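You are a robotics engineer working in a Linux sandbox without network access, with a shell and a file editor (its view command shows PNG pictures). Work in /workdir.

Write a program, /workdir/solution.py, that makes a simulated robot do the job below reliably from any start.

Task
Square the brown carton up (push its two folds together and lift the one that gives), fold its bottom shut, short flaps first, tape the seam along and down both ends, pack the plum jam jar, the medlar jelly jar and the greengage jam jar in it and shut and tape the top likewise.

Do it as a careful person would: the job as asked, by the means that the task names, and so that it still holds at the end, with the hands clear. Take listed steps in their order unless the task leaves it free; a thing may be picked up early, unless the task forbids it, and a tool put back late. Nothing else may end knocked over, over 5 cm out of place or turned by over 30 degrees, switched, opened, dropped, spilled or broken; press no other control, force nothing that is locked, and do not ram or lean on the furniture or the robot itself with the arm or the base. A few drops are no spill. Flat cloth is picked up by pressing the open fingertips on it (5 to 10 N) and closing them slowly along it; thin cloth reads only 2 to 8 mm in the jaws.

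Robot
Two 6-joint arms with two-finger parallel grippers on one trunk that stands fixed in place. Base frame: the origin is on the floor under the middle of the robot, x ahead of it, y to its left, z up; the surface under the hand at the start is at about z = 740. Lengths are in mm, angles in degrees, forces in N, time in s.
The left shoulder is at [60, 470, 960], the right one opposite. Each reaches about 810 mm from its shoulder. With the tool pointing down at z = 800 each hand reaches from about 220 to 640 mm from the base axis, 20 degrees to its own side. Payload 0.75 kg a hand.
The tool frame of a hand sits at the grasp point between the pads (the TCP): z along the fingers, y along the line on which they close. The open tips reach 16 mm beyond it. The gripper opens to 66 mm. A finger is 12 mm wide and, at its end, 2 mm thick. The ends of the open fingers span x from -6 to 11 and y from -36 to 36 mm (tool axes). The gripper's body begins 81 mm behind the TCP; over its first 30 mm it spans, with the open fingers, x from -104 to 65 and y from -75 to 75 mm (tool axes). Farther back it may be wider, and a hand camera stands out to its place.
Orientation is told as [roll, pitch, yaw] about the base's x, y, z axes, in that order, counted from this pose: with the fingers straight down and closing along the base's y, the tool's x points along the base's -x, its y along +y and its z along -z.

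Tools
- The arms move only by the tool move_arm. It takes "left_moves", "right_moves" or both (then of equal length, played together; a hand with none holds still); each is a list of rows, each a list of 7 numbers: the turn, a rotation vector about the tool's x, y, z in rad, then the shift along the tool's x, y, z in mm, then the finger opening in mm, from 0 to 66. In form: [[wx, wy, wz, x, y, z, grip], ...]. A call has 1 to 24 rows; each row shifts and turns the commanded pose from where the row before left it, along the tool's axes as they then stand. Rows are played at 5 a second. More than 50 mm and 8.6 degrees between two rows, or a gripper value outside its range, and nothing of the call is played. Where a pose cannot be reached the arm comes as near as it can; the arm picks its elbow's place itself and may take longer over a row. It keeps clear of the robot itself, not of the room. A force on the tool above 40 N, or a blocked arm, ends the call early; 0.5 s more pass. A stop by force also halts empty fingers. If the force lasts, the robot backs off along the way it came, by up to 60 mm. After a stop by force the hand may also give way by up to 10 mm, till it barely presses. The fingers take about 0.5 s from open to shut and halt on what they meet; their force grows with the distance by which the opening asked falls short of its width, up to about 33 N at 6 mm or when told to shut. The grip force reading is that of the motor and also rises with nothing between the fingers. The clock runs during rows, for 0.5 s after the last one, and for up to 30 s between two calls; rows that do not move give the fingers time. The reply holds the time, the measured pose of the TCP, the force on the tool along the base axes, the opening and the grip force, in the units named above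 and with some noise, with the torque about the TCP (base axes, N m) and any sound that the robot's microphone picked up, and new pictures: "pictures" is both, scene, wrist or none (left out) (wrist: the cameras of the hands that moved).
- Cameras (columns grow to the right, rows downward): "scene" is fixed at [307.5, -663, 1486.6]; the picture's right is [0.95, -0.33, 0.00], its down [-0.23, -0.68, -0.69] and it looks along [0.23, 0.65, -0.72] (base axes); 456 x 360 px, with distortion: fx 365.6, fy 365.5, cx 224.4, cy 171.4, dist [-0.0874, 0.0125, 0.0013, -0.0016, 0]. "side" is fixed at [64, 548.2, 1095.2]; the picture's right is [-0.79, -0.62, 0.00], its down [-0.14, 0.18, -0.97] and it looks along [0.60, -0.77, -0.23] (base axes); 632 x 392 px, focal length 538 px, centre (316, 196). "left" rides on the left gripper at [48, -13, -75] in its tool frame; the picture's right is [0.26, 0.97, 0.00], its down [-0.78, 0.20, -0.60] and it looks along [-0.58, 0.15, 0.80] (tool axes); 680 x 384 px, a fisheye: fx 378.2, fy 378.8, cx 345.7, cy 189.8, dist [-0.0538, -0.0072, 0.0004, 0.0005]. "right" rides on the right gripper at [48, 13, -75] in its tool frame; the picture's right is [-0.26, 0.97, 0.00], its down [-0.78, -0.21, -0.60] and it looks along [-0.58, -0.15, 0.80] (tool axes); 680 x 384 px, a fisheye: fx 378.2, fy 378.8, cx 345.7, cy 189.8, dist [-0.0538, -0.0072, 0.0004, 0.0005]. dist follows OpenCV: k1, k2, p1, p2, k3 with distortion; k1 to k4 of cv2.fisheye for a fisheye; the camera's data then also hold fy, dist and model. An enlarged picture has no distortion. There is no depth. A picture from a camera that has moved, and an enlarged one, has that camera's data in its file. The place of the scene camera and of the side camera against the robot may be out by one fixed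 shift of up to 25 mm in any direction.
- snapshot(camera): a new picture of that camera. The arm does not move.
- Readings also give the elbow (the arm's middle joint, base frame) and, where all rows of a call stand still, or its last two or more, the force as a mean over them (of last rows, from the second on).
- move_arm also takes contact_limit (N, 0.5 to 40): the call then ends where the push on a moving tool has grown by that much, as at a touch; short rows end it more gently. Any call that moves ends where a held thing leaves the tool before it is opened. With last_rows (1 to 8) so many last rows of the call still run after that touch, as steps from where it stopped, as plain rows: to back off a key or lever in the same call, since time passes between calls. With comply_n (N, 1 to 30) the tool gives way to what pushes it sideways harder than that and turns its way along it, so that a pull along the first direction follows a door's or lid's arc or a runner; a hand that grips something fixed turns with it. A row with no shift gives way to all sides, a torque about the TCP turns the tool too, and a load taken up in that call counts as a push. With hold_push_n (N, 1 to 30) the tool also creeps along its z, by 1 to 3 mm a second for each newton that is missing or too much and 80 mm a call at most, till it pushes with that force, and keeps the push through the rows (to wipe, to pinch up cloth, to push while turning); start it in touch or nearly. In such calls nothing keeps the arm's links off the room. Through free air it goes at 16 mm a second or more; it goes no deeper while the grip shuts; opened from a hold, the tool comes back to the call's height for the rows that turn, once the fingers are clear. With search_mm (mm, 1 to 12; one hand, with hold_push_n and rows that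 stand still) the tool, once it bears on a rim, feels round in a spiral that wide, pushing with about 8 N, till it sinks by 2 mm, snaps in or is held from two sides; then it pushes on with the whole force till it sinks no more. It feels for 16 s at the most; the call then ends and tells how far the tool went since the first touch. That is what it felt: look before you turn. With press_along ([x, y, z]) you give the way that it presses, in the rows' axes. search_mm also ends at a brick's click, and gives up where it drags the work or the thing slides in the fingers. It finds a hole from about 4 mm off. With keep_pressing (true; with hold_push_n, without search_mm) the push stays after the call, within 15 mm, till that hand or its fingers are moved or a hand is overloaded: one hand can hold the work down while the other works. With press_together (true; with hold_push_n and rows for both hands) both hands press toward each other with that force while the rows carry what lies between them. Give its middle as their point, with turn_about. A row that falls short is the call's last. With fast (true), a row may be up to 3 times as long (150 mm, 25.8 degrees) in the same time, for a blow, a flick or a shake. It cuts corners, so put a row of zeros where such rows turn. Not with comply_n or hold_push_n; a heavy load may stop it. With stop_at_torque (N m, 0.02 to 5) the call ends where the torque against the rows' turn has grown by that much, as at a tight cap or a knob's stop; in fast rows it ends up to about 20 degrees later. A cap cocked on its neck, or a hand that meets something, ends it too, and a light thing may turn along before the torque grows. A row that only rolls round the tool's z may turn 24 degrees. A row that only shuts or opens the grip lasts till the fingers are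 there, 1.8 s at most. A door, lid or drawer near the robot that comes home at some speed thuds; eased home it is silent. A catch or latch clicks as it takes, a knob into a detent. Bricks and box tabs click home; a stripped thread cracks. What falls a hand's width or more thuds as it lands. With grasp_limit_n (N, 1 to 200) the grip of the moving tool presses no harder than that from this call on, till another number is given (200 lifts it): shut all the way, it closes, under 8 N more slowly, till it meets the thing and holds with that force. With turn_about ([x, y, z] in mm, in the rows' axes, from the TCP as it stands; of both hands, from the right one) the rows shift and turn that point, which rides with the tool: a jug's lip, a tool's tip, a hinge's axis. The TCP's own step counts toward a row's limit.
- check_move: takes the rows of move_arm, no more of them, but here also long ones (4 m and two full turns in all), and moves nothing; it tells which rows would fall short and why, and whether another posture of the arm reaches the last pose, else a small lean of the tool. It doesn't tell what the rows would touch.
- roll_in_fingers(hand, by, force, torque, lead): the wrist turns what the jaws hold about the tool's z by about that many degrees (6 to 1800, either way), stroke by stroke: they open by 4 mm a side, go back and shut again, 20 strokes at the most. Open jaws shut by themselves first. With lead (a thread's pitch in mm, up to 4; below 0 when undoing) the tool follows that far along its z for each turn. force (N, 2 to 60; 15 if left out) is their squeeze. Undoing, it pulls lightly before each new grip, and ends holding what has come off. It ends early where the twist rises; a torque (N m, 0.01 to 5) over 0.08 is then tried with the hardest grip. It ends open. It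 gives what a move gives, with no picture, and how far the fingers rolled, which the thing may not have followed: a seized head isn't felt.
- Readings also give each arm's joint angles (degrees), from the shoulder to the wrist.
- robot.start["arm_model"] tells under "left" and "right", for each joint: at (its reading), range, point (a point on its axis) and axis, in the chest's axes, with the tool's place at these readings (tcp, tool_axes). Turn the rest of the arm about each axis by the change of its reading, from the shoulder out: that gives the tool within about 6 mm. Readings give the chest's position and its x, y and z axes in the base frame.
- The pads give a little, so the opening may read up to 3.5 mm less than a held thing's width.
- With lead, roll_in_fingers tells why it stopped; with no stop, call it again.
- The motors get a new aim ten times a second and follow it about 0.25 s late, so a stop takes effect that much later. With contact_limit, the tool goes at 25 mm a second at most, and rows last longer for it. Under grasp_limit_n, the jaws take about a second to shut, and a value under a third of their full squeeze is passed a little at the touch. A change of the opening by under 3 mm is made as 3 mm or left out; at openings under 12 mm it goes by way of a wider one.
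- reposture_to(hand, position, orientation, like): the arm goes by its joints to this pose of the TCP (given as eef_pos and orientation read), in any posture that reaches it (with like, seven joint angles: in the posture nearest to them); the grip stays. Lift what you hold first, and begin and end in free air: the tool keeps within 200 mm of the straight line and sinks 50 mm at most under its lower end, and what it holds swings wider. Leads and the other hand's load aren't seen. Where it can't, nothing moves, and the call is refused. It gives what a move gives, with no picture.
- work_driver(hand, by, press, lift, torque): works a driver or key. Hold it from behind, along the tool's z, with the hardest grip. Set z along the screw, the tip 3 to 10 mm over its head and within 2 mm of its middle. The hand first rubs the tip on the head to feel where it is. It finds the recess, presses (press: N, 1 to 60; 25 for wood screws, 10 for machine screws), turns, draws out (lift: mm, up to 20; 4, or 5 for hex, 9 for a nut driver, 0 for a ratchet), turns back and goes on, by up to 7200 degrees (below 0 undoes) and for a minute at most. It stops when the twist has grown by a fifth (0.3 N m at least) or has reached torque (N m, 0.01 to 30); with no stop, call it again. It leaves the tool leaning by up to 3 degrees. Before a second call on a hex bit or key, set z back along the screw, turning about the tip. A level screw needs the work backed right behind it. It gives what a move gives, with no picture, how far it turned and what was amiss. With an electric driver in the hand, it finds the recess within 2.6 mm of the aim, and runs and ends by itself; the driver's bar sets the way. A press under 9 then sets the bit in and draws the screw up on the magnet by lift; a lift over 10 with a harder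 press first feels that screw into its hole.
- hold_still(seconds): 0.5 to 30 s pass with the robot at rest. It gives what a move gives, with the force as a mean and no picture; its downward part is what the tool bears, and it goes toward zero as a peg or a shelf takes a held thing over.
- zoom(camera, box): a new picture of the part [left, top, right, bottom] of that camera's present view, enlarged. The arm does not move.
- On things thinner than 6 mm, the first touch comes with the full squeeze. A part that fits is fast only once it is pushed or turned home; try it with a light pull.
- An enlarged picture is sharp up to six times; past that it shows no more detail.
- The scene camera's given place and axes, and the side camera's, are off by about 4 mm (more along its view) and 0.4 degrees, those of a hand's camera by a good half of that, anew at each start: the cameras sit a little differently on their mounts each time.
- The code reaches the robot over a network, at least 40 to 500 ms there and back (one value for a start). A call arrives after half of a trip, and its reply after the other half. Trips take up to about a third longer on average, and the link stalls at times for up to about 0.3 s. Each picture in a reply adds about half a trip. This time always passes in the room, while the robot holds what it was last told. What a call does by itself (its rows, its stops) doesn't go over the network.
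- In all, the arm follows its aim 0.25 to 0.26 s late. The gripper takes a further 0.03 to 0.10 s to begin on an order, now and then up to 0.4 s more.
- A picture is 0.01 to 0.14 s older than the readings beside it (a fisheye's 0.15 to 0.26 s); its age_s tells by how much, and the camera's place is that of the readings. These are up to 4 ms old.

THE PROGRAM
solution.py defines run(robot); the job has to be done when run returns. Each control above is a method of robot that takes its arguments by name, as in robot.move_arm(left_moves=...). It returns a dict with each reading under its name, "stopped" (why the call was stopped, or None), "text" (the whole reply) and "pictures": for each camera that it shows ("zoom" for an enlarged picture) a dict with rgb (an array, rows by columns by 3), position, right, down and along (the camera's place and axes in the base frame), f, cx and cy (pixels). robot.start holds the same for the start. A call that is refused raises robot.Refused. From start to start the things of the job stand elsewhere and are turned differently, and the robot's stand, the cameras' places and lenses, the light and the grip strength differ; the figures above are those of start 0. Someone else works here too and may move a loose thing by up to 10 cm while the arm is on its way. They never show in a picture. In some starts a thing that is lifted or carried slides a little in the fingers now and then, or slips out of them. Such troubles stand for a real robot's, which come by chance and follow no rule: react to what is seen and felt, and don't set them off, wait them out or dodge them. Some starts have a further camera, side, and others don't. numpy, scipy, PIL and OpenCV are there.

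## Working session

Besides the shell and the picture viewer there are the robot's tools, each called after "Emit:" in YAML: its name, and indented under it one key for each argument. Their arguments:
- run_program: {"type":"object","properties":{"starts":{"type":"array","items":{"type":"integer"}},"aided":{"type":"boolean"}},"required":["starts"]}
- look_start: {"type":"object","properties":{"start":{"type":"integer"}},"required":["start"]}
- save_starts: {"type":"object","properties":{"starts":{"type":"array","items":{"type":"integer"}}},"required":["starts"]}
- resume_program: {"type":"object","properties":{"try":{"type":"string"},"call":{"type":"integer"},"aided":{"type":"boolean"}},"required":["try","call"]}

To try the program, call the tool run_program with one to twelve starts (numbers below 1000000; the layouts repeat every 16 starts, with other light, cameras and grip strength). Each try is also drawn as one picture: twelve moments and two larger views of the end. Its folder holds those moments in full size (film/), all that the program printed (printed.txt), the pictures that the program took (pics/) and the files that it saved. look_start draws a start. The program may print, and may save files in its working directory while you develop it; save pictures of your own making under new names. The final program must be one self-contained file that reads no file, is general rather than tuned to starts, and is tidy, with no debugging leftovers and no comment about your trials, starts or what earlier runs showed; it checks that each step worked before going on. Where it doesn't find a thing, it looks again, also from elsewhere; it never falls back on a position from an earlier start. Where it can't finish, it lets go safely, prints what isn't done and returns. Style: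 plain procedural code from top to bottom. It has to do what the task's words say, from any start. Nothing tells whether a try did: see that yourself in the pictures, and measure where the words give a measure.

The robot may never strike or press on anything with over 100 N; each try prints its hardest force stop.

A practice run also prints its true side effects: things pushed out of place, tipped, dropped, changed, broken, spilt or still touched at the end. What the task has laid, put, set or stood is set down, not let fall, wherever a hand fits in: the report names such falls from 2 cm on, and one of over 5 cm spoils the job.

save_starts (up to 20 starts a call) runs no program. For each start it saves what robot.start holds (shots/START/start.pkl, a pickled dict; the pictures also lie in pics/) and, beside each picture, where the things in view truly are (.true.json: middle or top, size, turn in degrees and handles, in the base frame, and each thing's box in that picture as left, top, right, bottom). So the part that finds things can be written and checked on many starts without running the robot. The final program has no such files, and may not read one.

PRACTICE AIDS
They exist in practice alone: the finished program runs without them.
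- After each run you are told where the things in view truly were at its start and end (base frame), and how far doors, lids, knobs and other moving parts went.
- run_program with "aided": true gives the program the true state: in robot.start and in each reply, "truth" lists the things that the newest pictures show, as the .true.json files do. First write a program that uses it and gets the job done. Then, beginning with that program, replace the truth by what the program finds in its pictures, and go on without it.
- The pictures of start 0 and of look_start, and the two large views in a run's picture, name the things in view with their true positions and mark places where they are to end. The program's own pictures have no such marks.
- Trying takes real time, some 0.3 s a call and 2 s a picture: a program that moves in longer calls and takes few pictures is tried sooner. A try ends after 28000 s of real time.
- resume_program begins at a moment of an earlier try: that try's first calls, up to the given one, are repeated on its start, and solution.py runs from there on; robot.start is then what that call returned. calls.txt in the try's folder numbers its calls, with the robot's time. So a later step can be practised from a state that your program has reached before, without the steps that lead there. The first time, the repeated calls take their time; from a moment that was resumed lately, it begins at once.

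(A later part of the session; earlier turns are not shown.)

Emit:
run_program:
  starts: [0,6,13,3,9,12]
  aided: true

```text
start 0: the program ran to its end; ended at 768 s after 473 calls; force stops 2, the hardest at 57 N; side effects: none; picture: runs/066_start0/film.png
truly, at the start (base frame, mm): brown carton middle [497.0, -119.0, 742.0], turned -86.0 degrees; plum jam jar middle [435.0, 91.0, 772.0], turned 158.0 degrees; brown carton inside top [455.0, -122.0, 813.0], turned -86.0 degrees; medlar jelly jar middle [532.0, 63.0, 772.0], turned 121.0 degrees; greengage jam jar middle [642.0, 91.0, 772.0], turned 161.0 degrees; brown carton left bottom flap middle [415.0, -94.0, 748.0], turned to 0.0 degrees (shut 90.0, open 0.0); brown carton front bottom flap middle [413.0, -125.0, 742.0], turned to 0.0 degrees (shut 90.0, open 0.0); brown carton back bottom flap middle [423.0, -264.0, 751.0], turned to 0.0 degrees (shut 90.0, open 0.0); brown carton left wall middle [495.0, -89.0, 748.0], turned to 2.0 degrees (shut 90.0, open 0.0); brown carton right bottom flap middle [429.0, -294.0, 744.0], turned to -0.0 degrees (shut 90.0, open 0.0); brown carton back wall middle [507.0, -258.0, 751.0], turned to 178.0 degrees (shut 90.0, open 0.0); brown carton right wall middle [509.0, -288.0, 744.0], turned to 2.0 degrees (shut 90.0, open 0.0); brown carton left top flap middle [574.0, -83.0, 748.0], turned to 0.0 degrees (shut 90.0, open 0.0); brown carton front top flap middle [580.0, -112.0, 742.0], turned to 0.0 degrees (shut 90.0, open 0.0); brown carton back top flap middle [591.0, -252.0, 751.0], turned to 0.0 degrees (shut 90.0, open 0.0)
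truly, at the end (base frame, mm): brown carton middle [343.0, -244.0, 859.0], turned -11.0 degrees; plum jam jar middle [597.0, 398.0, 772.0], turned -157.0 degrees; brown carton inside top [356.0, -173.0, 901.0], turned -11.0 degrees; medlar jelly jar middle [506.0, 397.0, 772.0], turned 151.0 degrees; greengage jam jar middle [550.0, 319.0, 772.0], turned -94.0 degrees; brown carton front bottom flap middle [343.0, -243.0, 943.0], turned to 1.4 degrees (shut 90.0, open 0.0); brown carton right bottom flap middle [468.0, -196.0, 939.0], turned to 1.2 degrees (shut 90.0, open 0.0); brown carton left bottom flap middle [269.0, -158.0, 939.0], turned to 0.8 degrees (shut 90.0, open 0.0); brown carton back bottom flap middle [394.0, -109.0, 943.0], turned to -1.4 degrees (shut 90.0, open 0.0)
truly, parts that move: brown carton left bottom flap turns from 90 (shut) to 0 (open) degrees: 0 at the start, -3.1 to 11 on the way, 0.8 at the end; brown carton front bottom flap turns from 90 (shut) to 0 (open) degrees: 0 at the start, -3.7 to 11.8 on the way, 1.4 at the end; brown carton back bottom flap turns from 90 (shut) to 0 (open) degrees: 0 at the start, -4.9 to 2.5 on the way, -1.4 at the end; brown carton left wall turns from 90 (shut) to 0 (open) degrees: 2 at the start, 2 to 135 on the way, 79.2 at the end; brown carton right bottom flap turns from 90 (shut) to 0 (open) degrees: -0 at the start, -0 to 10.3 on the way, 1.2 at the end; brown carton back wall turns from 90 (shut) to 0 (open) degrees: 178 at the start, 45 to 178 on the way, 100.8 at the end; brown carton right wall turns from 90 (shut) to 0 (open) degrees: 2 at the start, 2 to 135 on the way, 79.2 at the end; brown carton left top flap turns from 90 (shut) to 0 (open) degrees: 0 at the start, -4.3 to 0 on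 the way, -1.1 at the end
Trouble: the flaps are not folded.
Trouble: the left arm cannot reach.
Trouble: the left arm cannot reach.
Trouble: the left arm cannot reach.
Trouble: the left arm cannot reach.
Not done: fold its bottom shut, tape its bottom, pack the jars, fold its top shut, tape its top.

start 6: the program ran to its end; ended at 720 s after 439 calls; force stops 0; side effects: none; picture: runs/066_start6/film.png
truly, at the start (base frame, mm): brown carton middle [268.0, -156.0, 742.0], turned -92.0 degrees; plum jam jar middle [379.0, 238.0, 772.0], turned -120.0 degrees; brown carton inside top [226.0, -154.0, 813.0], turned -92.0 degrees; medlar jelly jar middle [323.0, 158.0, 772.0], turned -87.0 degrees; greengage jam jar middle [417.0, 37.0, 772.0], turned 110.0 degrees; brown carton left top flap middle [349.0, -129.0, 748.0], turned to 0.0 degrees (shut 90.0, open 0.0); brown carton left wall middle [270.0, -126.0, 748.0], turned to 2.0 degrees (shut 90.0, open 0.0); brown carton front top flap middle [352.0, -159.0, 742.0], turned to 0.0 degrees (shut 90.0, open 0.0); brown carton left bottom flap middle [190.0, -122.0, 748.0], turned to 0.0 degrees (shut 90.0, open 0.0); brown carton back top flap middle [347.0, -299.0, 751.0], turned to 0.0 degrees (shut 90.0, open 0.0); brown carton back wall middle [263.0, -295.0, 751.0], turned to 178.0 degrees (shut 90.0, open 0.0); brown carton front bottom flap middle [185.0, -152.0, 742.0], turned to 0.0 degrees (shut 90.0, open 0.0); brown carton right top flap middle [342.0, -329.0, 744.0], turned to -0.0 degrees (shut 90.0, open 0.0); brown carton right wall middle [262.0, -326.0, 744.0], turned to 2.0 degrees (shut 90.0, open 0.0); leaflet middle [610.0, -202.0, 873.0], turned -86.0 degrees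; brown carton back bottom flap middle [179.0, -292.0, 751.0], turned to 0.0 degrees (shut 90.0, open 0.0)
truly, at the end (base frame, mm): brown carton middle [343.0, -233.0, 859.0], turned -1.0 degrees; plum jam jar middle [591.0, 410.0, 772.0], turned -90.0 degrees; brown carton inside top [343.0, -161.0, 901.0], turned -1.0 degrees; medlar jelly jar middle [500.0, 408.0, 772.0], turned -42.0 degrees; greengage jam jar middle [549.0, 321.0, 772.0], turned 140.0 degrees; brown carton front bottom flap middle [343.0, -222.0, 941.0], turned to 17.9 degrees (shut 90.0, open 0.0); brown carton left bottom flap middle [253.0, -161.0, 939.0], turned to -0.5 degrees (shut 90.0, open 0.0); brown carton right bottom flap middle [455.0, -164.0, 939.0], turned to 1.8 degrees (shut 90.0, open 0.0); brown carton back bottom flap middle [367.0, -92.0, 943.0], turned to -0.1 degrees (shut 90.0, open 0.0)
truly, parts that move: brown carton left top flap turns from 90 (shut) to 0 (open) degrees: 0 at the start, -1 to 0 on the way, -1 at the end; brown carton left wall turns from 90 (shut) to 0 (open) degrees: 2 at the start, 2 to 135 on the way, 80.5 at the end; brown carton front top flap turns from 90 (shut) to 0 (open) degrees: 0 at the start, -0.2 to 15.7 on the way, 3 at the end; brown carton left bottom flap turns from 90 (shut) to 0 (open) degrees: 0 at the start, -4.6 to 15 on the way, -0.5 at the end; brown carton back top flap turns from 90 (shut) to 0 (open) degrees: 0 at the start, -1.6 to 3.7 on the way, 0.6 at the end; brown carton back wall turns from 90 (shut) to 0 (open) degrees: 178 at the start, 45 to 178 on the way, 99.5 at the end; brown carton front bottom flap turns from 90 (shut) to 0 (open) degrees: 0 at the start, -3.7 to 42 on the way, 17.9 at the end; brown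 carton right top flap turns from 90 (shut) to 0 (open) degrees: -0 at the start, -0 to -0 on the way, 0 at the end
Trouble: the carton does not look as it should.
Trouble: the left arm cannot reach.
Trouble: the left arm cannot reach.
Trouble: the left arm cannot reach.
Trouble: the left arm cannot reach.
Not done: fold its bottom shut, tape its bottom, pack the jars, fold its top shut, tape its top.

start 13: the program ran to its end; ended at 1068 s after 646 calls; force stops 2, the hardest at 45 N; side effects: none; picture: runs/066_start13/film.png
truly, at the start (base frame, mm): brown carton middle [359.0, -215.0, 742.0], turned -6.0 degrees; plum jam jar middle [404.0, -14.0, 772.0], turned 19.0 degrees; brown carton inside top [354.0, -256.0, 813.0], turned -6.0 degrees; medlar jelly jar middle [434.0, 85.0, 772.0], turned -146.0 degrees; greengage jam jar middle [553.0, 38.0, 772.0], turned -20.0 degrees; brown carton back bottom flap middle [488.0, -314.0, 751.0], turned to 0.0 degrees (shut 90.0, open 0.0); red tape gun middle [405.0, -503.0, 769.0], turned -7.0 degrees; brown carton right bottom flap middle [519.0, -313.0, 744.0], turned to -0.0 degrees (shut 90.0, open 0.0); brown carton front bottom flap middle [349.0, -298.0, 742.0], turned to 0.0 degrees (shut 90.0, open 0.0); brown carton left bottom flap middle [320.0, -291.0, 748.0], turned to 0.0 degrees (shut 90.0, open 0.0); brown carton back wall middle [498.0, -230.0, 751.0], turned to 178.0 degrees (shut 90.0, open 0.0); brown carton left top flap middle [338.0, -132.0, 748.0], turned to 0.0 degrees (shut 90.0, open 0.0); brown carton front top flap middle [368.0, -131.0, 742.0], turned to 0.0 degrees (shut 90.0, open 0.0); brown carton left wall middle [329.0, -211.0, 748.0], turned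 to 2.0 degrees (shut 90.0, open 0.0); brown carton back top flap middle [507.0, -147.0, 751.0], turned to 0.0 degrees (shut 90.0, open 0.0); leaflet middle [746.0, -266.0, 873.0], turned -80.0 degrees
truly, at the end (base frame, mm): brown carton middle [320.0, -227.0, 859.0], turned -16.0 degrees; plum jam jar middle [504.0, 401.0, 772.0], turned 65.0 degrees; brown carton inside top [340.0, -158.0, 901.0], turned -16.0 degrees; medlar jelly jar middle [591.0, 401.0, 772.0], turned -100.0 degrees; greengage jam jar middle [550.0, 315.0, 772.0], turned 10.0 degrees; brown carton front bottom flap middle [320.0, -226.0, 943.0], turned to 0.8 degrees (shut 90.0, open 0.0); brown carton right bottom flap middle [459.0, -197.0, 939.0], turned to 1.4 degrees (shut 90.0, open 0.0); brown carton left bottom flap middle [264.0, -140.0, 939.0], turned to -1.2 degrees (shut 90.0, open 0.0); brown carton back bottom flap middle [404.0, -110.0, 943.0], turned to -1.4 degrees (shut 90.0, open 0.0); brown carton right wall middle [460.0, -198.0, 859.0], turned to 69.4 degrees (shut 90.0, open 0.0)
truly, parts that move: brown carton back bottom flap turns from 90 (shut) to 0 (open) degrees: 0 at the start, -4.5 to 5.1 on the way, -1.4 at the end; brown carton right bottom flap turns from 90 (shut) to 0 (open) degrees: -0 at the start, -1.1 to 10.5 on the way, 1.4 at the end; brown carton front bottom flap turns from 90 (shut) to 0 (open) degrees: 0 at the start, -4.9 to 13.3 on the way, 0.8 at the end; brown carton left bottom flap turns from 90 (shut) to 0 (open) degrees: 0 at the start, -3.5 to 12.2 on the way, -1.2 at the end; brown carton back wall turns from 90 (shut) to 0 (open) degrees: 178 at the start, 45 to 178 on the way, 110.6 at the end; brown carton left top flap turns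 from 90 (shut) to 0 (open) degrees: 0 at the start, -2.9 to 0.5 on the way, -1.4 at the end; brown carton front top flap turns from 90 (shut) to 0 (open) degrees: 0 at the start, -0.5 to 12.8 on the way, -0.2 at the end; brown carton left wall turns from 90 (shut) to 0 (open) degrees: 2 at the start, 2 to 135 on the way, 69.4 at the end
Trouble: the flaps are not folded.
Trouble: the left arm cannot reach.
Trouble: the left arm cannot reach.
Trouble: the left arm cannot reach.
Trouble: the left arm cannot reach.
Not done: fold its bottom shut, tape its bottom, pack the jars, fold its top shut, tape its top.

start 3: the program ran to its end; ended at 813 s after 479 calls; force stops 2, the hardest at 56 N; side effects: none; picture: runs/066_start3/film.png
truly, at the start (base frame, mm): brown carton middle [455.0, -180.0, 742.0], turned -90.0 degrees; plum jam jar middle [611.0, 124.0, 772.0], turned 173.0 degrees; brown carton inside top [413.0, -180.0, 813.0], turned -90.0 degrees; medlar jelly jar middle [398.0, 19.0, 772.0], turned -171.0 degrees; greengage jam jar middle [532.0, 57.0, 772.0], turned 177.0 degrees; brown carton left bottom flap middle [375.0, -150.0, 748.0], turned to 0.0 degrees (shut 90.0, open 0.0); brown carton front bottom flap middle [371.0, -180.0, 742.0], turned to 0.0 degrees (shut 90.0, open 0.0); brown carton left wall middle [455.0, -150.0, 748.0], turned to 2.0 degrees (shut 90.0, open 0.0); brown carton back bottom flap middle [371.0, -320.0, 751.0], turned to 0.0 degrees (shut 90.0, open 0.0); brown carton right bottom flap middle [375.0, -350.0, 744.0], turned to -0.0 degrees (shut 90.0, open 0.0); brown carton left top flap middle [535.0, -150.0, 748.0], turned to 0.0 degrees (shut 90.0, open 0.0); brown carton back wall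 middle [455.0, -320.0, 751.0], turned to 178.0 degrees (shut 90.0, open 0.0); brown carton front top flap middle [539.0, -180.0, 742.0], turned to 0.0 degrees (shut 90.0, open 0.0)
truly, at the end (base frame, mm): brown carton middle [321.0, -216.0, 859.0], turned -7.0 degrees; plum jam jar middle [551.0, 309.0, 772.0], turned -172.0 degrees; brown carton inside top [330.0, -144.0, 901.0], turned -7.0 degrees; medlar jelly jar middle [597.0, 397.0, 772.0], turned -126.0 degrees; greengage jam jar middle [506.0, 399.0, 772.0], turned -72.0 degrees; brown carton front bottom flap middle [321.0, -215.0, 943.0], turned to 1.0 degrees (shut 90.0, open 0.0); brown carton right bottom flap middle [457.0, -166.0, 939.0], turned to 1.9 degrees (shut 90.0, open 0.0); brown carton left bottom flap middle [257.0, -141.0, 939.0], turned to 2.0 degrees (shut 90.0, open 0.0); brown carton back bottom flap middle [393.0, -91.0, 943.0], turned to -1.3 degrees (shut 90.0, open 0.0)
truly, parts that move: brown carton left bottom flap turns from 90 (shut) to 0 (open) degrees: 0 at the start, -2.4 to 11.3 on the way, 2 at the end; brown carton front bottom flap turns from 90 (shut) to 0 (open) degrees: 0 at the start, -4.6 to 6.1 on the way, 1 at the end; brown carton left wall turns from 90 (shut) to 0 (open) degrees: 2 at the start, 2 to 135 on the way, 66.1 at the end; brown carton back bottom flap turns from 90 (shut) to 0 (open) degrees: 0 at the start, -3.8 to 1.4 on the way, -1.3 at the end; brown carton right bottom flap turns from 90 (shut) to 0 (open) degrees: -0 at the start, -0 to 10.5 on the way, 1.9 at the end; brown carton left top flap turns from 90 (shut) to 0 (open) degrees: 0 at the start, -2.5 to 0 on the way, -1.4 at the end; brown carton back wall turns from 90 (shut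) to 0 (open) degrees: 178 at the start, 45 to 178 on the way, 113.9 at the end; brown carton front top flap turns from 90 (shut) to 0 (open) degrees: 0 at the start, -0.9 to 8.6 on the way, 1.5 at the end
Trouble: the fingers have missed the jar.
Trouble: the flaps are not folded.
Trouble: the left arm cannot reach.
Trouble: the left arm cannot reach.
Trouble: the left arm cannot reach.
Trouble: the left arm cannot reach.
Not done: fold its bottom shut, tape its bottom, pack the jars, fold its top shut, tape its top.

start 9: the program ran to its end; ended at 415 s after 259 calls; force stops 0; side effects: none; picture: runs/066_start9/film.png
truly, at the start (base frame, mm): brown carton middle [405.0, -180.0, 742.0], turned -90.0 degrees; plum jam jar middle [334.0, 20.0, 772.0], turned 50.0 degrees; brown carton inside top [363.0, -180.0, 813.0], turned -90.0 degrees; medlar jelly jar middle [402.0, 155.0, 772.0], turned -104.0 degrees; greengage jam jar middle [612.0, -48.0, 772.0], turned 80.0 degrees; brown carton left wall middle [405.0, -150.0, 748.0], turned to 2.0 degrees (shut 90.0, open 0.0); brown carton left bottom flap middle [325.0, -150.0, 748.0], turned to 0.0 degrees (shut 90.0, open 0.0); brown carton front bottom flap middle [321.0, -180.0, 742.0], turned to 0.0 degrees (shut 90.0, open 0.0); brown carton left top flap middle [485.0, -150.0, 748.0], turned to 0.0 degrees (shut 90.0, open 0.0); brown carton back wall middle [405.0, -320.0, 751.0], turned to 178.0 degrees (shut 90.0, open 0.0); brown carton front top flap middle [489.0, -180.0, 742.0], turned to 0.0 degrees (shut 90.0, open 0.0); brown carton back bottom flap middle [321.0, -320.0, 751.0], turned to 0.0 degrees (shut 90.0, open 0.0); brown carton back top flap middle [489.0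, -320.0, 751.0], turned to 0.0 degrees (shut 90.0, open 0.0); brown carton right wall middle [405.0, -350.0, 744.0], turned to 2.0 degrees (shut 90.0, open 0.0); brown carton right bottom flap middle [325.0, -350.0, 744.0], turned to -0.0 degrees (shut 90.0, open 0.0); brown carton right top flap middle [485.0, -350.0, 744.0], turned to -0.0 degrees (shut 90.0, open 0.0)
truly, at the end (base frame, mm): brown carton middle [405.0, -180.0, 742.0], turned -90.0 degrees; plum jam jar middle [496.0, 405.0, 772.0], turned 94.0 degrees; brown carton inside top [363.0, -180.0, 813.0], turned -90.0 degrees; medlar jelly jar middle [583.0, 406.0, 772.0], turned -68.0 degrees; greengage jam jar middle [543.0, 168.0, 765.0], turned 125.0 degrees
truly, parts that move: brown carton left wall turns from 90 (shut) to 0 (open) degrees: 2 at the start, 2 to 2 on the way, 2 at the end; brown carton left bottom flap turns from 90 (shut) to 0 (open) degrees: 0 at the start, 0 to 0 on the way, 0 at the end; brown carton front bottom flap turns from 90 (shut) to 0 (open) degrees: 0 at the start, 0 to 0 on the way, 0 at the end; brown carton left top flap turns from 90 (shut) to 0 (open) degrees: 0 at the start, 0 to 0 on the way, 0 at the end; brown carton back wall turns from 90 (shut) to 0 (open) degrees: 178 at the start, 178 to 178 on the way, 178 at the end; brown carton front top flap turns from 90 (shut) to 0 (open) degrees: 0 at the start, 0 to 0 on the way, 0 at the end; brown carton back bottom flap turns from 90 (shut) to 0 (open) degrees: 0 at the start, 0 to 0 on the way, 0 at the end; brown carton back top flap turns from 90 (shut) to 0 (open) degrees: 0 at the start, 0 to 0 on the way, 0 at the end
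Trouble: the jar has slipped out of the fingers.
Trouble: the jar has slipped out of the fingers.
Trouble: the greengage jam jar is not to be seen.
Trouble: the greengage jam jar is not to be seen.
Trouble: the greengage jam jar is not to be seen.
Not done: move the jars aside, lay the carton ready, square it up, stand it bottom up, fold its bottom shut, tape its bottom, pack the jars, fold its top shut, tape its top.

start 12: the program ran to its end; ended at 809 s after 494 calls; force stops 1, the hardest at 48 N; side effects: none; picture: runs/066_start12/film.png
truly, at the start (base frame, mm): brown carton middle [476.0, -116.0, 742.0], turned -98.0 degrees; plum jam jar middle [483.0, 85.0, 772.0], turned 6.0 degrees; brown carton inside top [435.0, -110.0, 813.0], turned -98.0 degrees; medlar jelly jar middle [362.0, 207.0, 772.0], turned -20.0 degrees; greengage jam jar middle [559.0, 124.0, 772.0], turned -9.0 degrees; brown carton back bottom flap middle [373.0, -242.0, 751.0], turned to 0.0 degrees (shut 90.0, open 0.0); brown carton front bottom flap middle [393.0, -104.0, 742.0], turned to 0.0 degrees (shut 90.0, open 0.0); brown carton left bottom flap middle [401.0, -75.0, 748.0], turned to 0.0 degrees (shut 90.0, open 0.0); brown carton back wall middle [456.0, -254.0, 751.0], turned to 178.0 degrees (shut 90.0, open 0.0); brown carton left wall middle [481.0, -86.0, 748.0], turned to 2.0 degrees (shut 90.0, open 0.0); brown carton back top flap middle [539.0, -266.0, 751.0], turned to 0.0 degrees (shut 90.0, open 0.0); brown carton left top flap middle [560.0, -97.0, 748.0], turned to 0.0 degrees (shut 90.0, open 0.0); brown carton front top flap middle [559.0, -128.0, 742.0], turned to 0.0 degrees (shut 90.0, open 0.0); red tape gun middle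 [495.0, -454.0, 769.0], turned 33.0 degrees
truly, at the end (base frame, mm): brown carton middle [367.0, -240.0, 859.0], turned 4.0 degrees; plum jam jar middle [501.0, 401.0, 772.0], turned 37.0 degrees; brown carton inside top [361.0, -169.0, 901.0], turned 4.0 degrees; medlar jelly jar middle [592.0, 402.0, 772.0], turned 9.0 degrees; greengage jam jar middle [547.0, 311.0, 772.0], turned 8.0 degrees; brown carton front bottom flap middle [366.0, -229.0, 941.0], turned to 18.5 degrees (shut 90.0, open 0.0); brown carton left bottom flap middle [268.0, -176.0, 939.0], turned to -1.1 degrees (shut 90.0, open 0.0); brown carton right bottom flap middle [471.0, -161.0, 939.0], turned to 1.4 degrees (shut 90.0, open 0.0); brown carton back bottom flap middle [374.0, -97.0, 943.0], turned to -0.3 degrees (shut 90.0, open 0.0); brown carton left wall middle [269.0, -176.0, 859.0], turned to 82.5 degrees (shut 90.0, open 0.0)
truly, parts that move: brown carton back bottom flap turns from 90 (shut) to 0 (open) degrees: 0 at the start, -7.2 to 2.4 on the way, -0.3 at the end; brown carton front bottom flap turns from 90 (shut) to 0 (open) degrees: 0 at the start, -1.7 to 41.9 on the way, 18.5 at the end; brown carton left bottom flap turns from 90 (shut) to 0 (open) degrees: 0 at the start, -5.8 to 10.3 on the way, -1.1 at the end; brown carton back wall turns from 90 (shut) to 0 (open) degrees: 178 at the start, 45 to 178 on the way, 97.5 at the end; brown carton left wall turns from 90 (shut) to 0 (open) degrees: 2 at the start, 2 to 135 on the way, 82.5 at the end; brown carton back top flap turns from 90 (shut) to 0 (open) degrees: 0 at the start, -2.2 to 2.6 on the way, -0.6 at the end; brown carton left top flap turns from 90 (shut) to 0 (open) degrees: 0 at the start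, -1.1 to 0 on the way, -1 at the end; brown carton front top flap turns from 90 (shut) to 0 (open) degrees: 0 at the start, 0 to 17.7 on the way, 6.3 at the end
Trouble: the flaps are not folded.
Trouble: the left arm cannot reach.
Trouble: the left arm cannot reach.
Trouble: the left arm cannot reach.
Trouble: the left arm cannot reach.
Not done: fold its bottom shut, tape its bottom, pack the jars, fold its top shut, tape its top.
```

```bash
cd /workdir; for s in 0 6 13 3 12; do echo == $s; sed -n '/CK 3/,$p' runs/066_start$s/log.txt | grep -v -E "^[0-9]+ behind|^opening|^left out|^overbent|cannot reach" | cut -c1-150 | head -24; grep behind runs/066_start$s/log.txt | awk '{printf "%s ", $3}'; echo; done
```

```text
== 0
CK 3 t 395.3
recheck open_carton 0.87 3.8
touch (737 6.5 12.4) (743 8.5 17.7)
squeezed C (408 -55 747) yaw -89 up (57 1 0) sq 2.5  L (-3 -3 3) (-2 24 1) 0 R (-2 1 2) (-0 -24 -2) 50
survey 0.91 C (402 3 812) yaw -88 up (57 2 0) sq 92 
  is C (403 3 814) yaw -88 up (57 2 -0) sq 92 
CK 4 t 468.7
recheck upend 0.98 2.1
hold carton 2.2 (0.76 -3.2 0.4)
upended C (375 -92 860) yaw -19.4 up (-0 0 -57) sq 84  L (-1 0 1) (1 -1 1) 2 R (-4 -1 5) (1 1 -0) 66
survey 0.91 C (374 -84 858) yaw -24 up (0 1 -57) sq 81 
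  is C (376 -83 859) yaw -25 up (0 0 -57) sq 81 
recheck lead_by_flap 0.71 3.5
hold carton 2.2 (1.3 -0.08 -0.08)
survey 0.87 C (368 -102 858) yaw -25 up (-0 0 -57) sq 81 fb:-3
  is C (369 -102 859) yaw -25 up (0 0 -57) sq 81 
CK 5 t 540.4
recheck fold_short_flaps 0.73 5
short held C (366 -103 859) yaw 15.7 up (-0 0 -57) sq 27  L (3 -3 13) (-0 -0 21) 0 R (-1 2 3) (-5 -3 -0) 0
STOP stopped in row 3 (right hand): the force on the tool passed its limit at 57 N (the readings are from after the stop); the commanded pose is now t
STOP stopped in row 2 (right hand): the force on the tool passed its limit at 46 N (the readings are from after the stop); the commanded pose is now t
wedged C (385 -131 860) yaw 15.9 up (-0 1 -57) sq 63  L (2 -1 6) (2 -8 -1) 0 R (12 -3 5) (7 4 13) 66
left long C (394 -153 858) yaw 11.8 up (-0 1 -57) sq 62 lb:-3 fb:12 bb:-5 lt:-4 ft:15 bt:-3 L (1 1 -0) (-1 12 6) 66 R (14 -12 2) (1 -6 11) 66
right long C (370 -170 860) yaw -13.6 up (1 -0 -57) sq 81 lb:4 ft:-3 bt:7 L (0 0 -1) (5 -4 -1) 66 R (3 3 9) (-2 -2 26) 0
0.23 -0.56 0.4 -0.09 -0.78 -0.54 1.6 2.8 -0.03 0.74 11.1 3.8 
== 6
CK 3 t 342.8
recheck open_carton 0.89 4
touch (737 3.3 12.9) (741 4.2 11.6)
squeezed C (360 -50 747) yaw -90 up (57 0 0) sq 2.6  L (-1 -1 1) (-2 24 1) 0 R (-1 4 3) (-2 -23 -2) 50
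survey 0.95 C (361 26 813) yaw -91 up (57 -1 -0) sq 91 
  is C (365 31 814) yaw -90 up (57 -0 -0) sq 91 
CK 4 t 413.5
recheck upend 0.93 3.4
hold carton 2.2 (0.68 -0.03 -0.48)
upended C (345 -95 860) yaw -23 up (-0 0 -57) sq 89  L (-0 1 -1) (-2 2 1) 2 R (-1 0 3) (1 0 0) 66
survey 0.83 C (345 -104 857) yaw -23 up (-0 0 -57) sq 84 
  is C (350 -98 859) yaw -23 up (0 0 -57) sq 84 
CK 5 t 453.9
recheck fold_short_flaps 0.93 2.7
short held C (346 -102 859) yaw 13.3 up (0 -0 -57) sq 27 rb:4 L (4 -1 11) (-0 -0 20) 0 R (1 -1 -6) (0 -0 2) 0
wedged C (366 -139 859) yaw 0.25 up (-0 0 -57) sq 64  L (-1 1 -4) (1 -7 -1) 0 R (1 -1 -1) (4 3 -1) 66
left long C (363 -150 859) yaw -3.4 up (-0 -0 -57) sq 67  L (-1 0 -1) (-5 6 1) 66 R (0 -1 1) (1 2 -2) 66
right long C (359 -153 859) yaw -4.9 up (0 0 -57) sq 83 bt:4 fb:23 L (1 1 -2) (3 -2 -2) 66 R (2 2 9) (-2 -5 28) 0
survey 0.6 C (363 -167 858) yaw -1.6 up (-0 -0 -57) sq 94 fb:7 bb:3 rb:8
survey 0.77 C (347 -168 858) yaw -1.2 up (-1 0 -57) sq 80 fb:19
survey 0.69 C (347 -169 857) yaw -0.94 up (-1 0 -57) sq 80 fb:4
TROUBLE shut_flaps the carton does not look as it should t 570.8
REACH left:((56 21 18.4 19.6 91 141) -6.2)
REACH left:((57 24 18.4 18.5 88 141) -2.4)
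-0.17 0.05 -0.78 -0.06 -0.1 0.15 1.6 1.8 1.4 3.5 9.8 5.8 
== 13
CK 3 t 660.5
recheck open_carton 0.93 2.8
touch (739 7.6 9.8) (743 6.8 12.3)
squeezed C (411 -53 747) yaw -88 up (57 2 -0) sq 2.3  L (-1 -2 0) (-4 24 1) 0 R (0 1 2) (-0 -23 -2) 50
survey 0.96 C (412 -1 814) yaw -88 up (57 2 1) sq 92 
  is C (413 -0 814) yaw -88 up (57 2 -0) sq 92 
CK 4 t 740.1
recheck upend 0.93 2.1
hold carton 2.4 (-0.89 -0.94 0.02)
upended C (375 -89 859) yaw -18.1 up (0 0 -57) sq 84 ft:5 L (-1 -1 4) (-0 -0 15) 2 R (-3 2 3) (0 1 -1) 66
survey 0.97 C (378 -86 857) yaw -22 up (0 0 -57) sq 82 
  is C (380 -83 859) yaw -22 up (-0 0 -57) sq 82 
recheck lead_by_flap 0.93 3
hold carton 2.4 (-0.77 0.47 -1.8)
survey 0.91 C (375 -103 858) yaw -25 up (-0 0 -57) sq 82 
  is C (376 -101 859) yaw -25 up (-0 0 -57) sq 82 
CK 5 t 820.9
recheck fold_short_flaps 0.83 1.9
short held C (376 -101 859) yaw 18.5 up (0 -0 -57) sq 30  L (3 -2 14) (1 -5 24) 0 R (1 1 -0) (-6 -3 0) 0
STOP stopped in row 2 (right hand): the force on the tool passed its limit at 41 N (the readings are from after the stop); the commanded pose is now t
STOP stopped in row 3 (right hand): the force on the tool passed its limit at 45 N (the readings are from after the stop); the commanded pose is now t
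wedged C (394 -129 859) yaw 19.1 up (0 -0 -57) sq 65  L (-2 -1 6) (1 -7 0) 0 R (12 -2 6) (8 5 14) 66
left long C (406 -152 858) yaw 13.2 up (-0 1 -57) sq 64 bb:-4 fb:12 lb:-3 lt:-3 ft:13 L (-2 -1 -3) (-7 15 -0) 65 R (17 -13 4) (2 -5 14) 66
right long C (362 -171 859) yaw -16.1 up (-0 0 -57) sq 69  L (1 1 -2) (5 -5 -2) 66 R (2 3 10) (-1 0 32) 0
-0.03 0.02 0.1 -0.78 0.18 0.44 0.04 2.7 2.3 -2.7 11.2 5.3 
== 3
CK 3 t 461.8
recheck open_carton 0.91 2.3
touch (739 6 16) (744 4.9 13)
squeezed C (405 -56 746) yaw -90 up (57 0 0) sq 2.2  L (-2 -1 1) (0 22 0) 0 R (-0 1 1) (-2 -24 -1) 50
survey 0.97 C (412 0 813) yaw -89 up (57 1 0) sq 92 
  is C (410 -4 814) yaw -89 up (57 1 -0) sq 92 
CK 4 t 535.5
recheck upend 1 2.2
hold carton 2.2 (-0 -0.92 0.22)
upended C (369 -99 859) yaw -22 up (0 -0 -57) sq 86  L (-1 -0 -0) (2 -2 3) 2 R (1 1 3) (1 1 -0) 66
survey 0.85 C (373 -86 859) yaw -27 up (0 1 -57) sq 83 
  is C (371 -89 859) yaw -28 up (-0 -0 -57) sq 83 
CK 5 t 577.7
recheck fold_short_flaps 0.82 2.9
short held C (368 -91 859) yaw 11.4 up (0 -0 -57) sq 28  L (4 -2 12) (-0 2 24) 0 R (-0 -1 -4) (-0 -1 -2) 0
STOP stopped in row 2 (right hand): the force on the tool passed its limit at 56 N (the readings are from after the stop); the commanded pose is now t
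STOP stopped in row 3 (right hand): the force on the tool passed its limit at 43 N (the readings are from after the stop); the commanded pose is now t
wedged C (368 -122 860) yaw 5.4 up (-0 1 -57) sq 64  L (2 -0 5) (2 -7 -1) 0 R (15 -5 5) (8 3 14) 66
left long C (378 -135 859) yaw 5.1 up (-0 0 -57) sq 54 fb:4 bb:-3 ft:9 L (3 2 -1) (-3 10 1) 66 R (14 -7 4) (4 -3 14) 66
right long C (360 -152 860) yaw -10.8 up (1 -0 -57) sq 67 lb:3 bt:3 L (-0 0 -1) (5 -4 -0) 66 R (3 2 10) (-2 -3 27) 0
survey 0.45 C (390 -160 858) yaw -6.1 up (-0 0 -57) sq 92 fb:13 lb:13 rb:8
survey 0.8 C (360 -150 859) yaw -6.5 up (-0 -0 -57) sq 66 lb:3
  is C (357 -154 859) yaw -7 up (-0 -0 -57) sq 66 
TROUBLE shut_flaps the flaps are not folded t 692.2
0.47 0.17 0.56 0.2 0.03 0.56 1.3 2.1 1.9 1.7 10 10 
== 12
CK 3 t 422.3
recheck open_carton 0.91 3.6
touch (740 6.6 15.9) (744 4.7 11.4)
squeezed C (403 -53 746) yaw -90 up (57 -0 -0) sq 2.2  L (1 -0 1) (-1 23 1) 0 R (-2 2 1) (-2 -23 -3) 50
survey 0.97 C (412 -3 813) yaw -90 up (57 0 0) sq 92 
  is C (408 -3 814) yaw -90 up (57 -0 -0) sq 92 
CK 4 t 495.7
recheck upend 0.88 1.7
hold carton 2.3 (-0.6 -1.2 -0.2)
upended C (370 -95 860) yaw -22 up (0 -0 -57) sq 87  L (-1 -0 3) (-0 -1 11) 2 R (-1 3 4) (2 1 0) 66
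survey 0.9 C (376 -97 859) yaw -22 up (0 1 -57) sq 83 
  is C (374 -97 859) yaw -22 up (-0 -0 -57) sq 84 
CK 5 t 544.3
recheck fold_short_flaps 0.92 4.2
short held C (369 -100 859) yaw 15.3 up (0 -0 -57) sq 27  L (4 -3 13) (1 -4 22) 0 R (-1 0 -1) (-5 -3 -1) 0
STOP stopped in row 3 (right hand): the force on the tool passed its limit at 48 N (the readings are from after the stop); the commanded pose is now t
wedged C (369 -154 859) yaw 6.4 up (0 0 -57) sq 81 fb:17 ft:4 L (1 -1 5) (1 -7 -1) 0 R (0 -3 -6) (2 2 -1) 66
left long C (369 -156 859) yaw 4.9 up (0 0 -57) sq 81 fb:17 ft:4 L (1 -0 0) (-5 6 0) 66 R (-0 -3 -3) (2 1 -0) 66
right long C (374 -157 859) yaw 4.8 up (-0 0 -57) sq 83 fb:19 ft:5 L (-1 0 -2) (6 -6 -2) 66 R (1 3 11) (-2 -2 33) 0
survey 0.28 C (410 -127 859) yaw -52 up (1 1 -57) sq 81 fb:46 bb:69 lb:87 rb:81
survey 0.79 C (374 -168 859) yaw 4.6 up (-0 0 -57) sq 83 fb:20 rb:3
  is C (370 -168 859) yaw 4.4 up (-0 0 -57) sq 82 fb:18 ft:6
TROUBLE shut_flaps the flaps are not folded t 660.3
survey 0.83 C (373 -170 859) yaw 5.4 up (0 -0 -57) sq 82 fb:19
-0.06 -0.32 -0.45 -0.4 -0.51 -1 1 2.1 0.82 -4.7 8.1 4.1 
```

```bash
cd /workdir; ls; wc -l src/*.py
```

```text
dev
pics
runs
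shots
solution.py
src
start0
v
  202 src/a_base.py
  318 src/b_motion.py
  407 src/c_vision.py
  106 src/d_looking.py
   89 src/d_start.py
  200 src/d_up.py
  137 src/e_box.py
  108 src/f_flaps.py
  156 src/g_jars.py
  270 src/h_tape.py
   73 src/i_job.py
 2066 total
```

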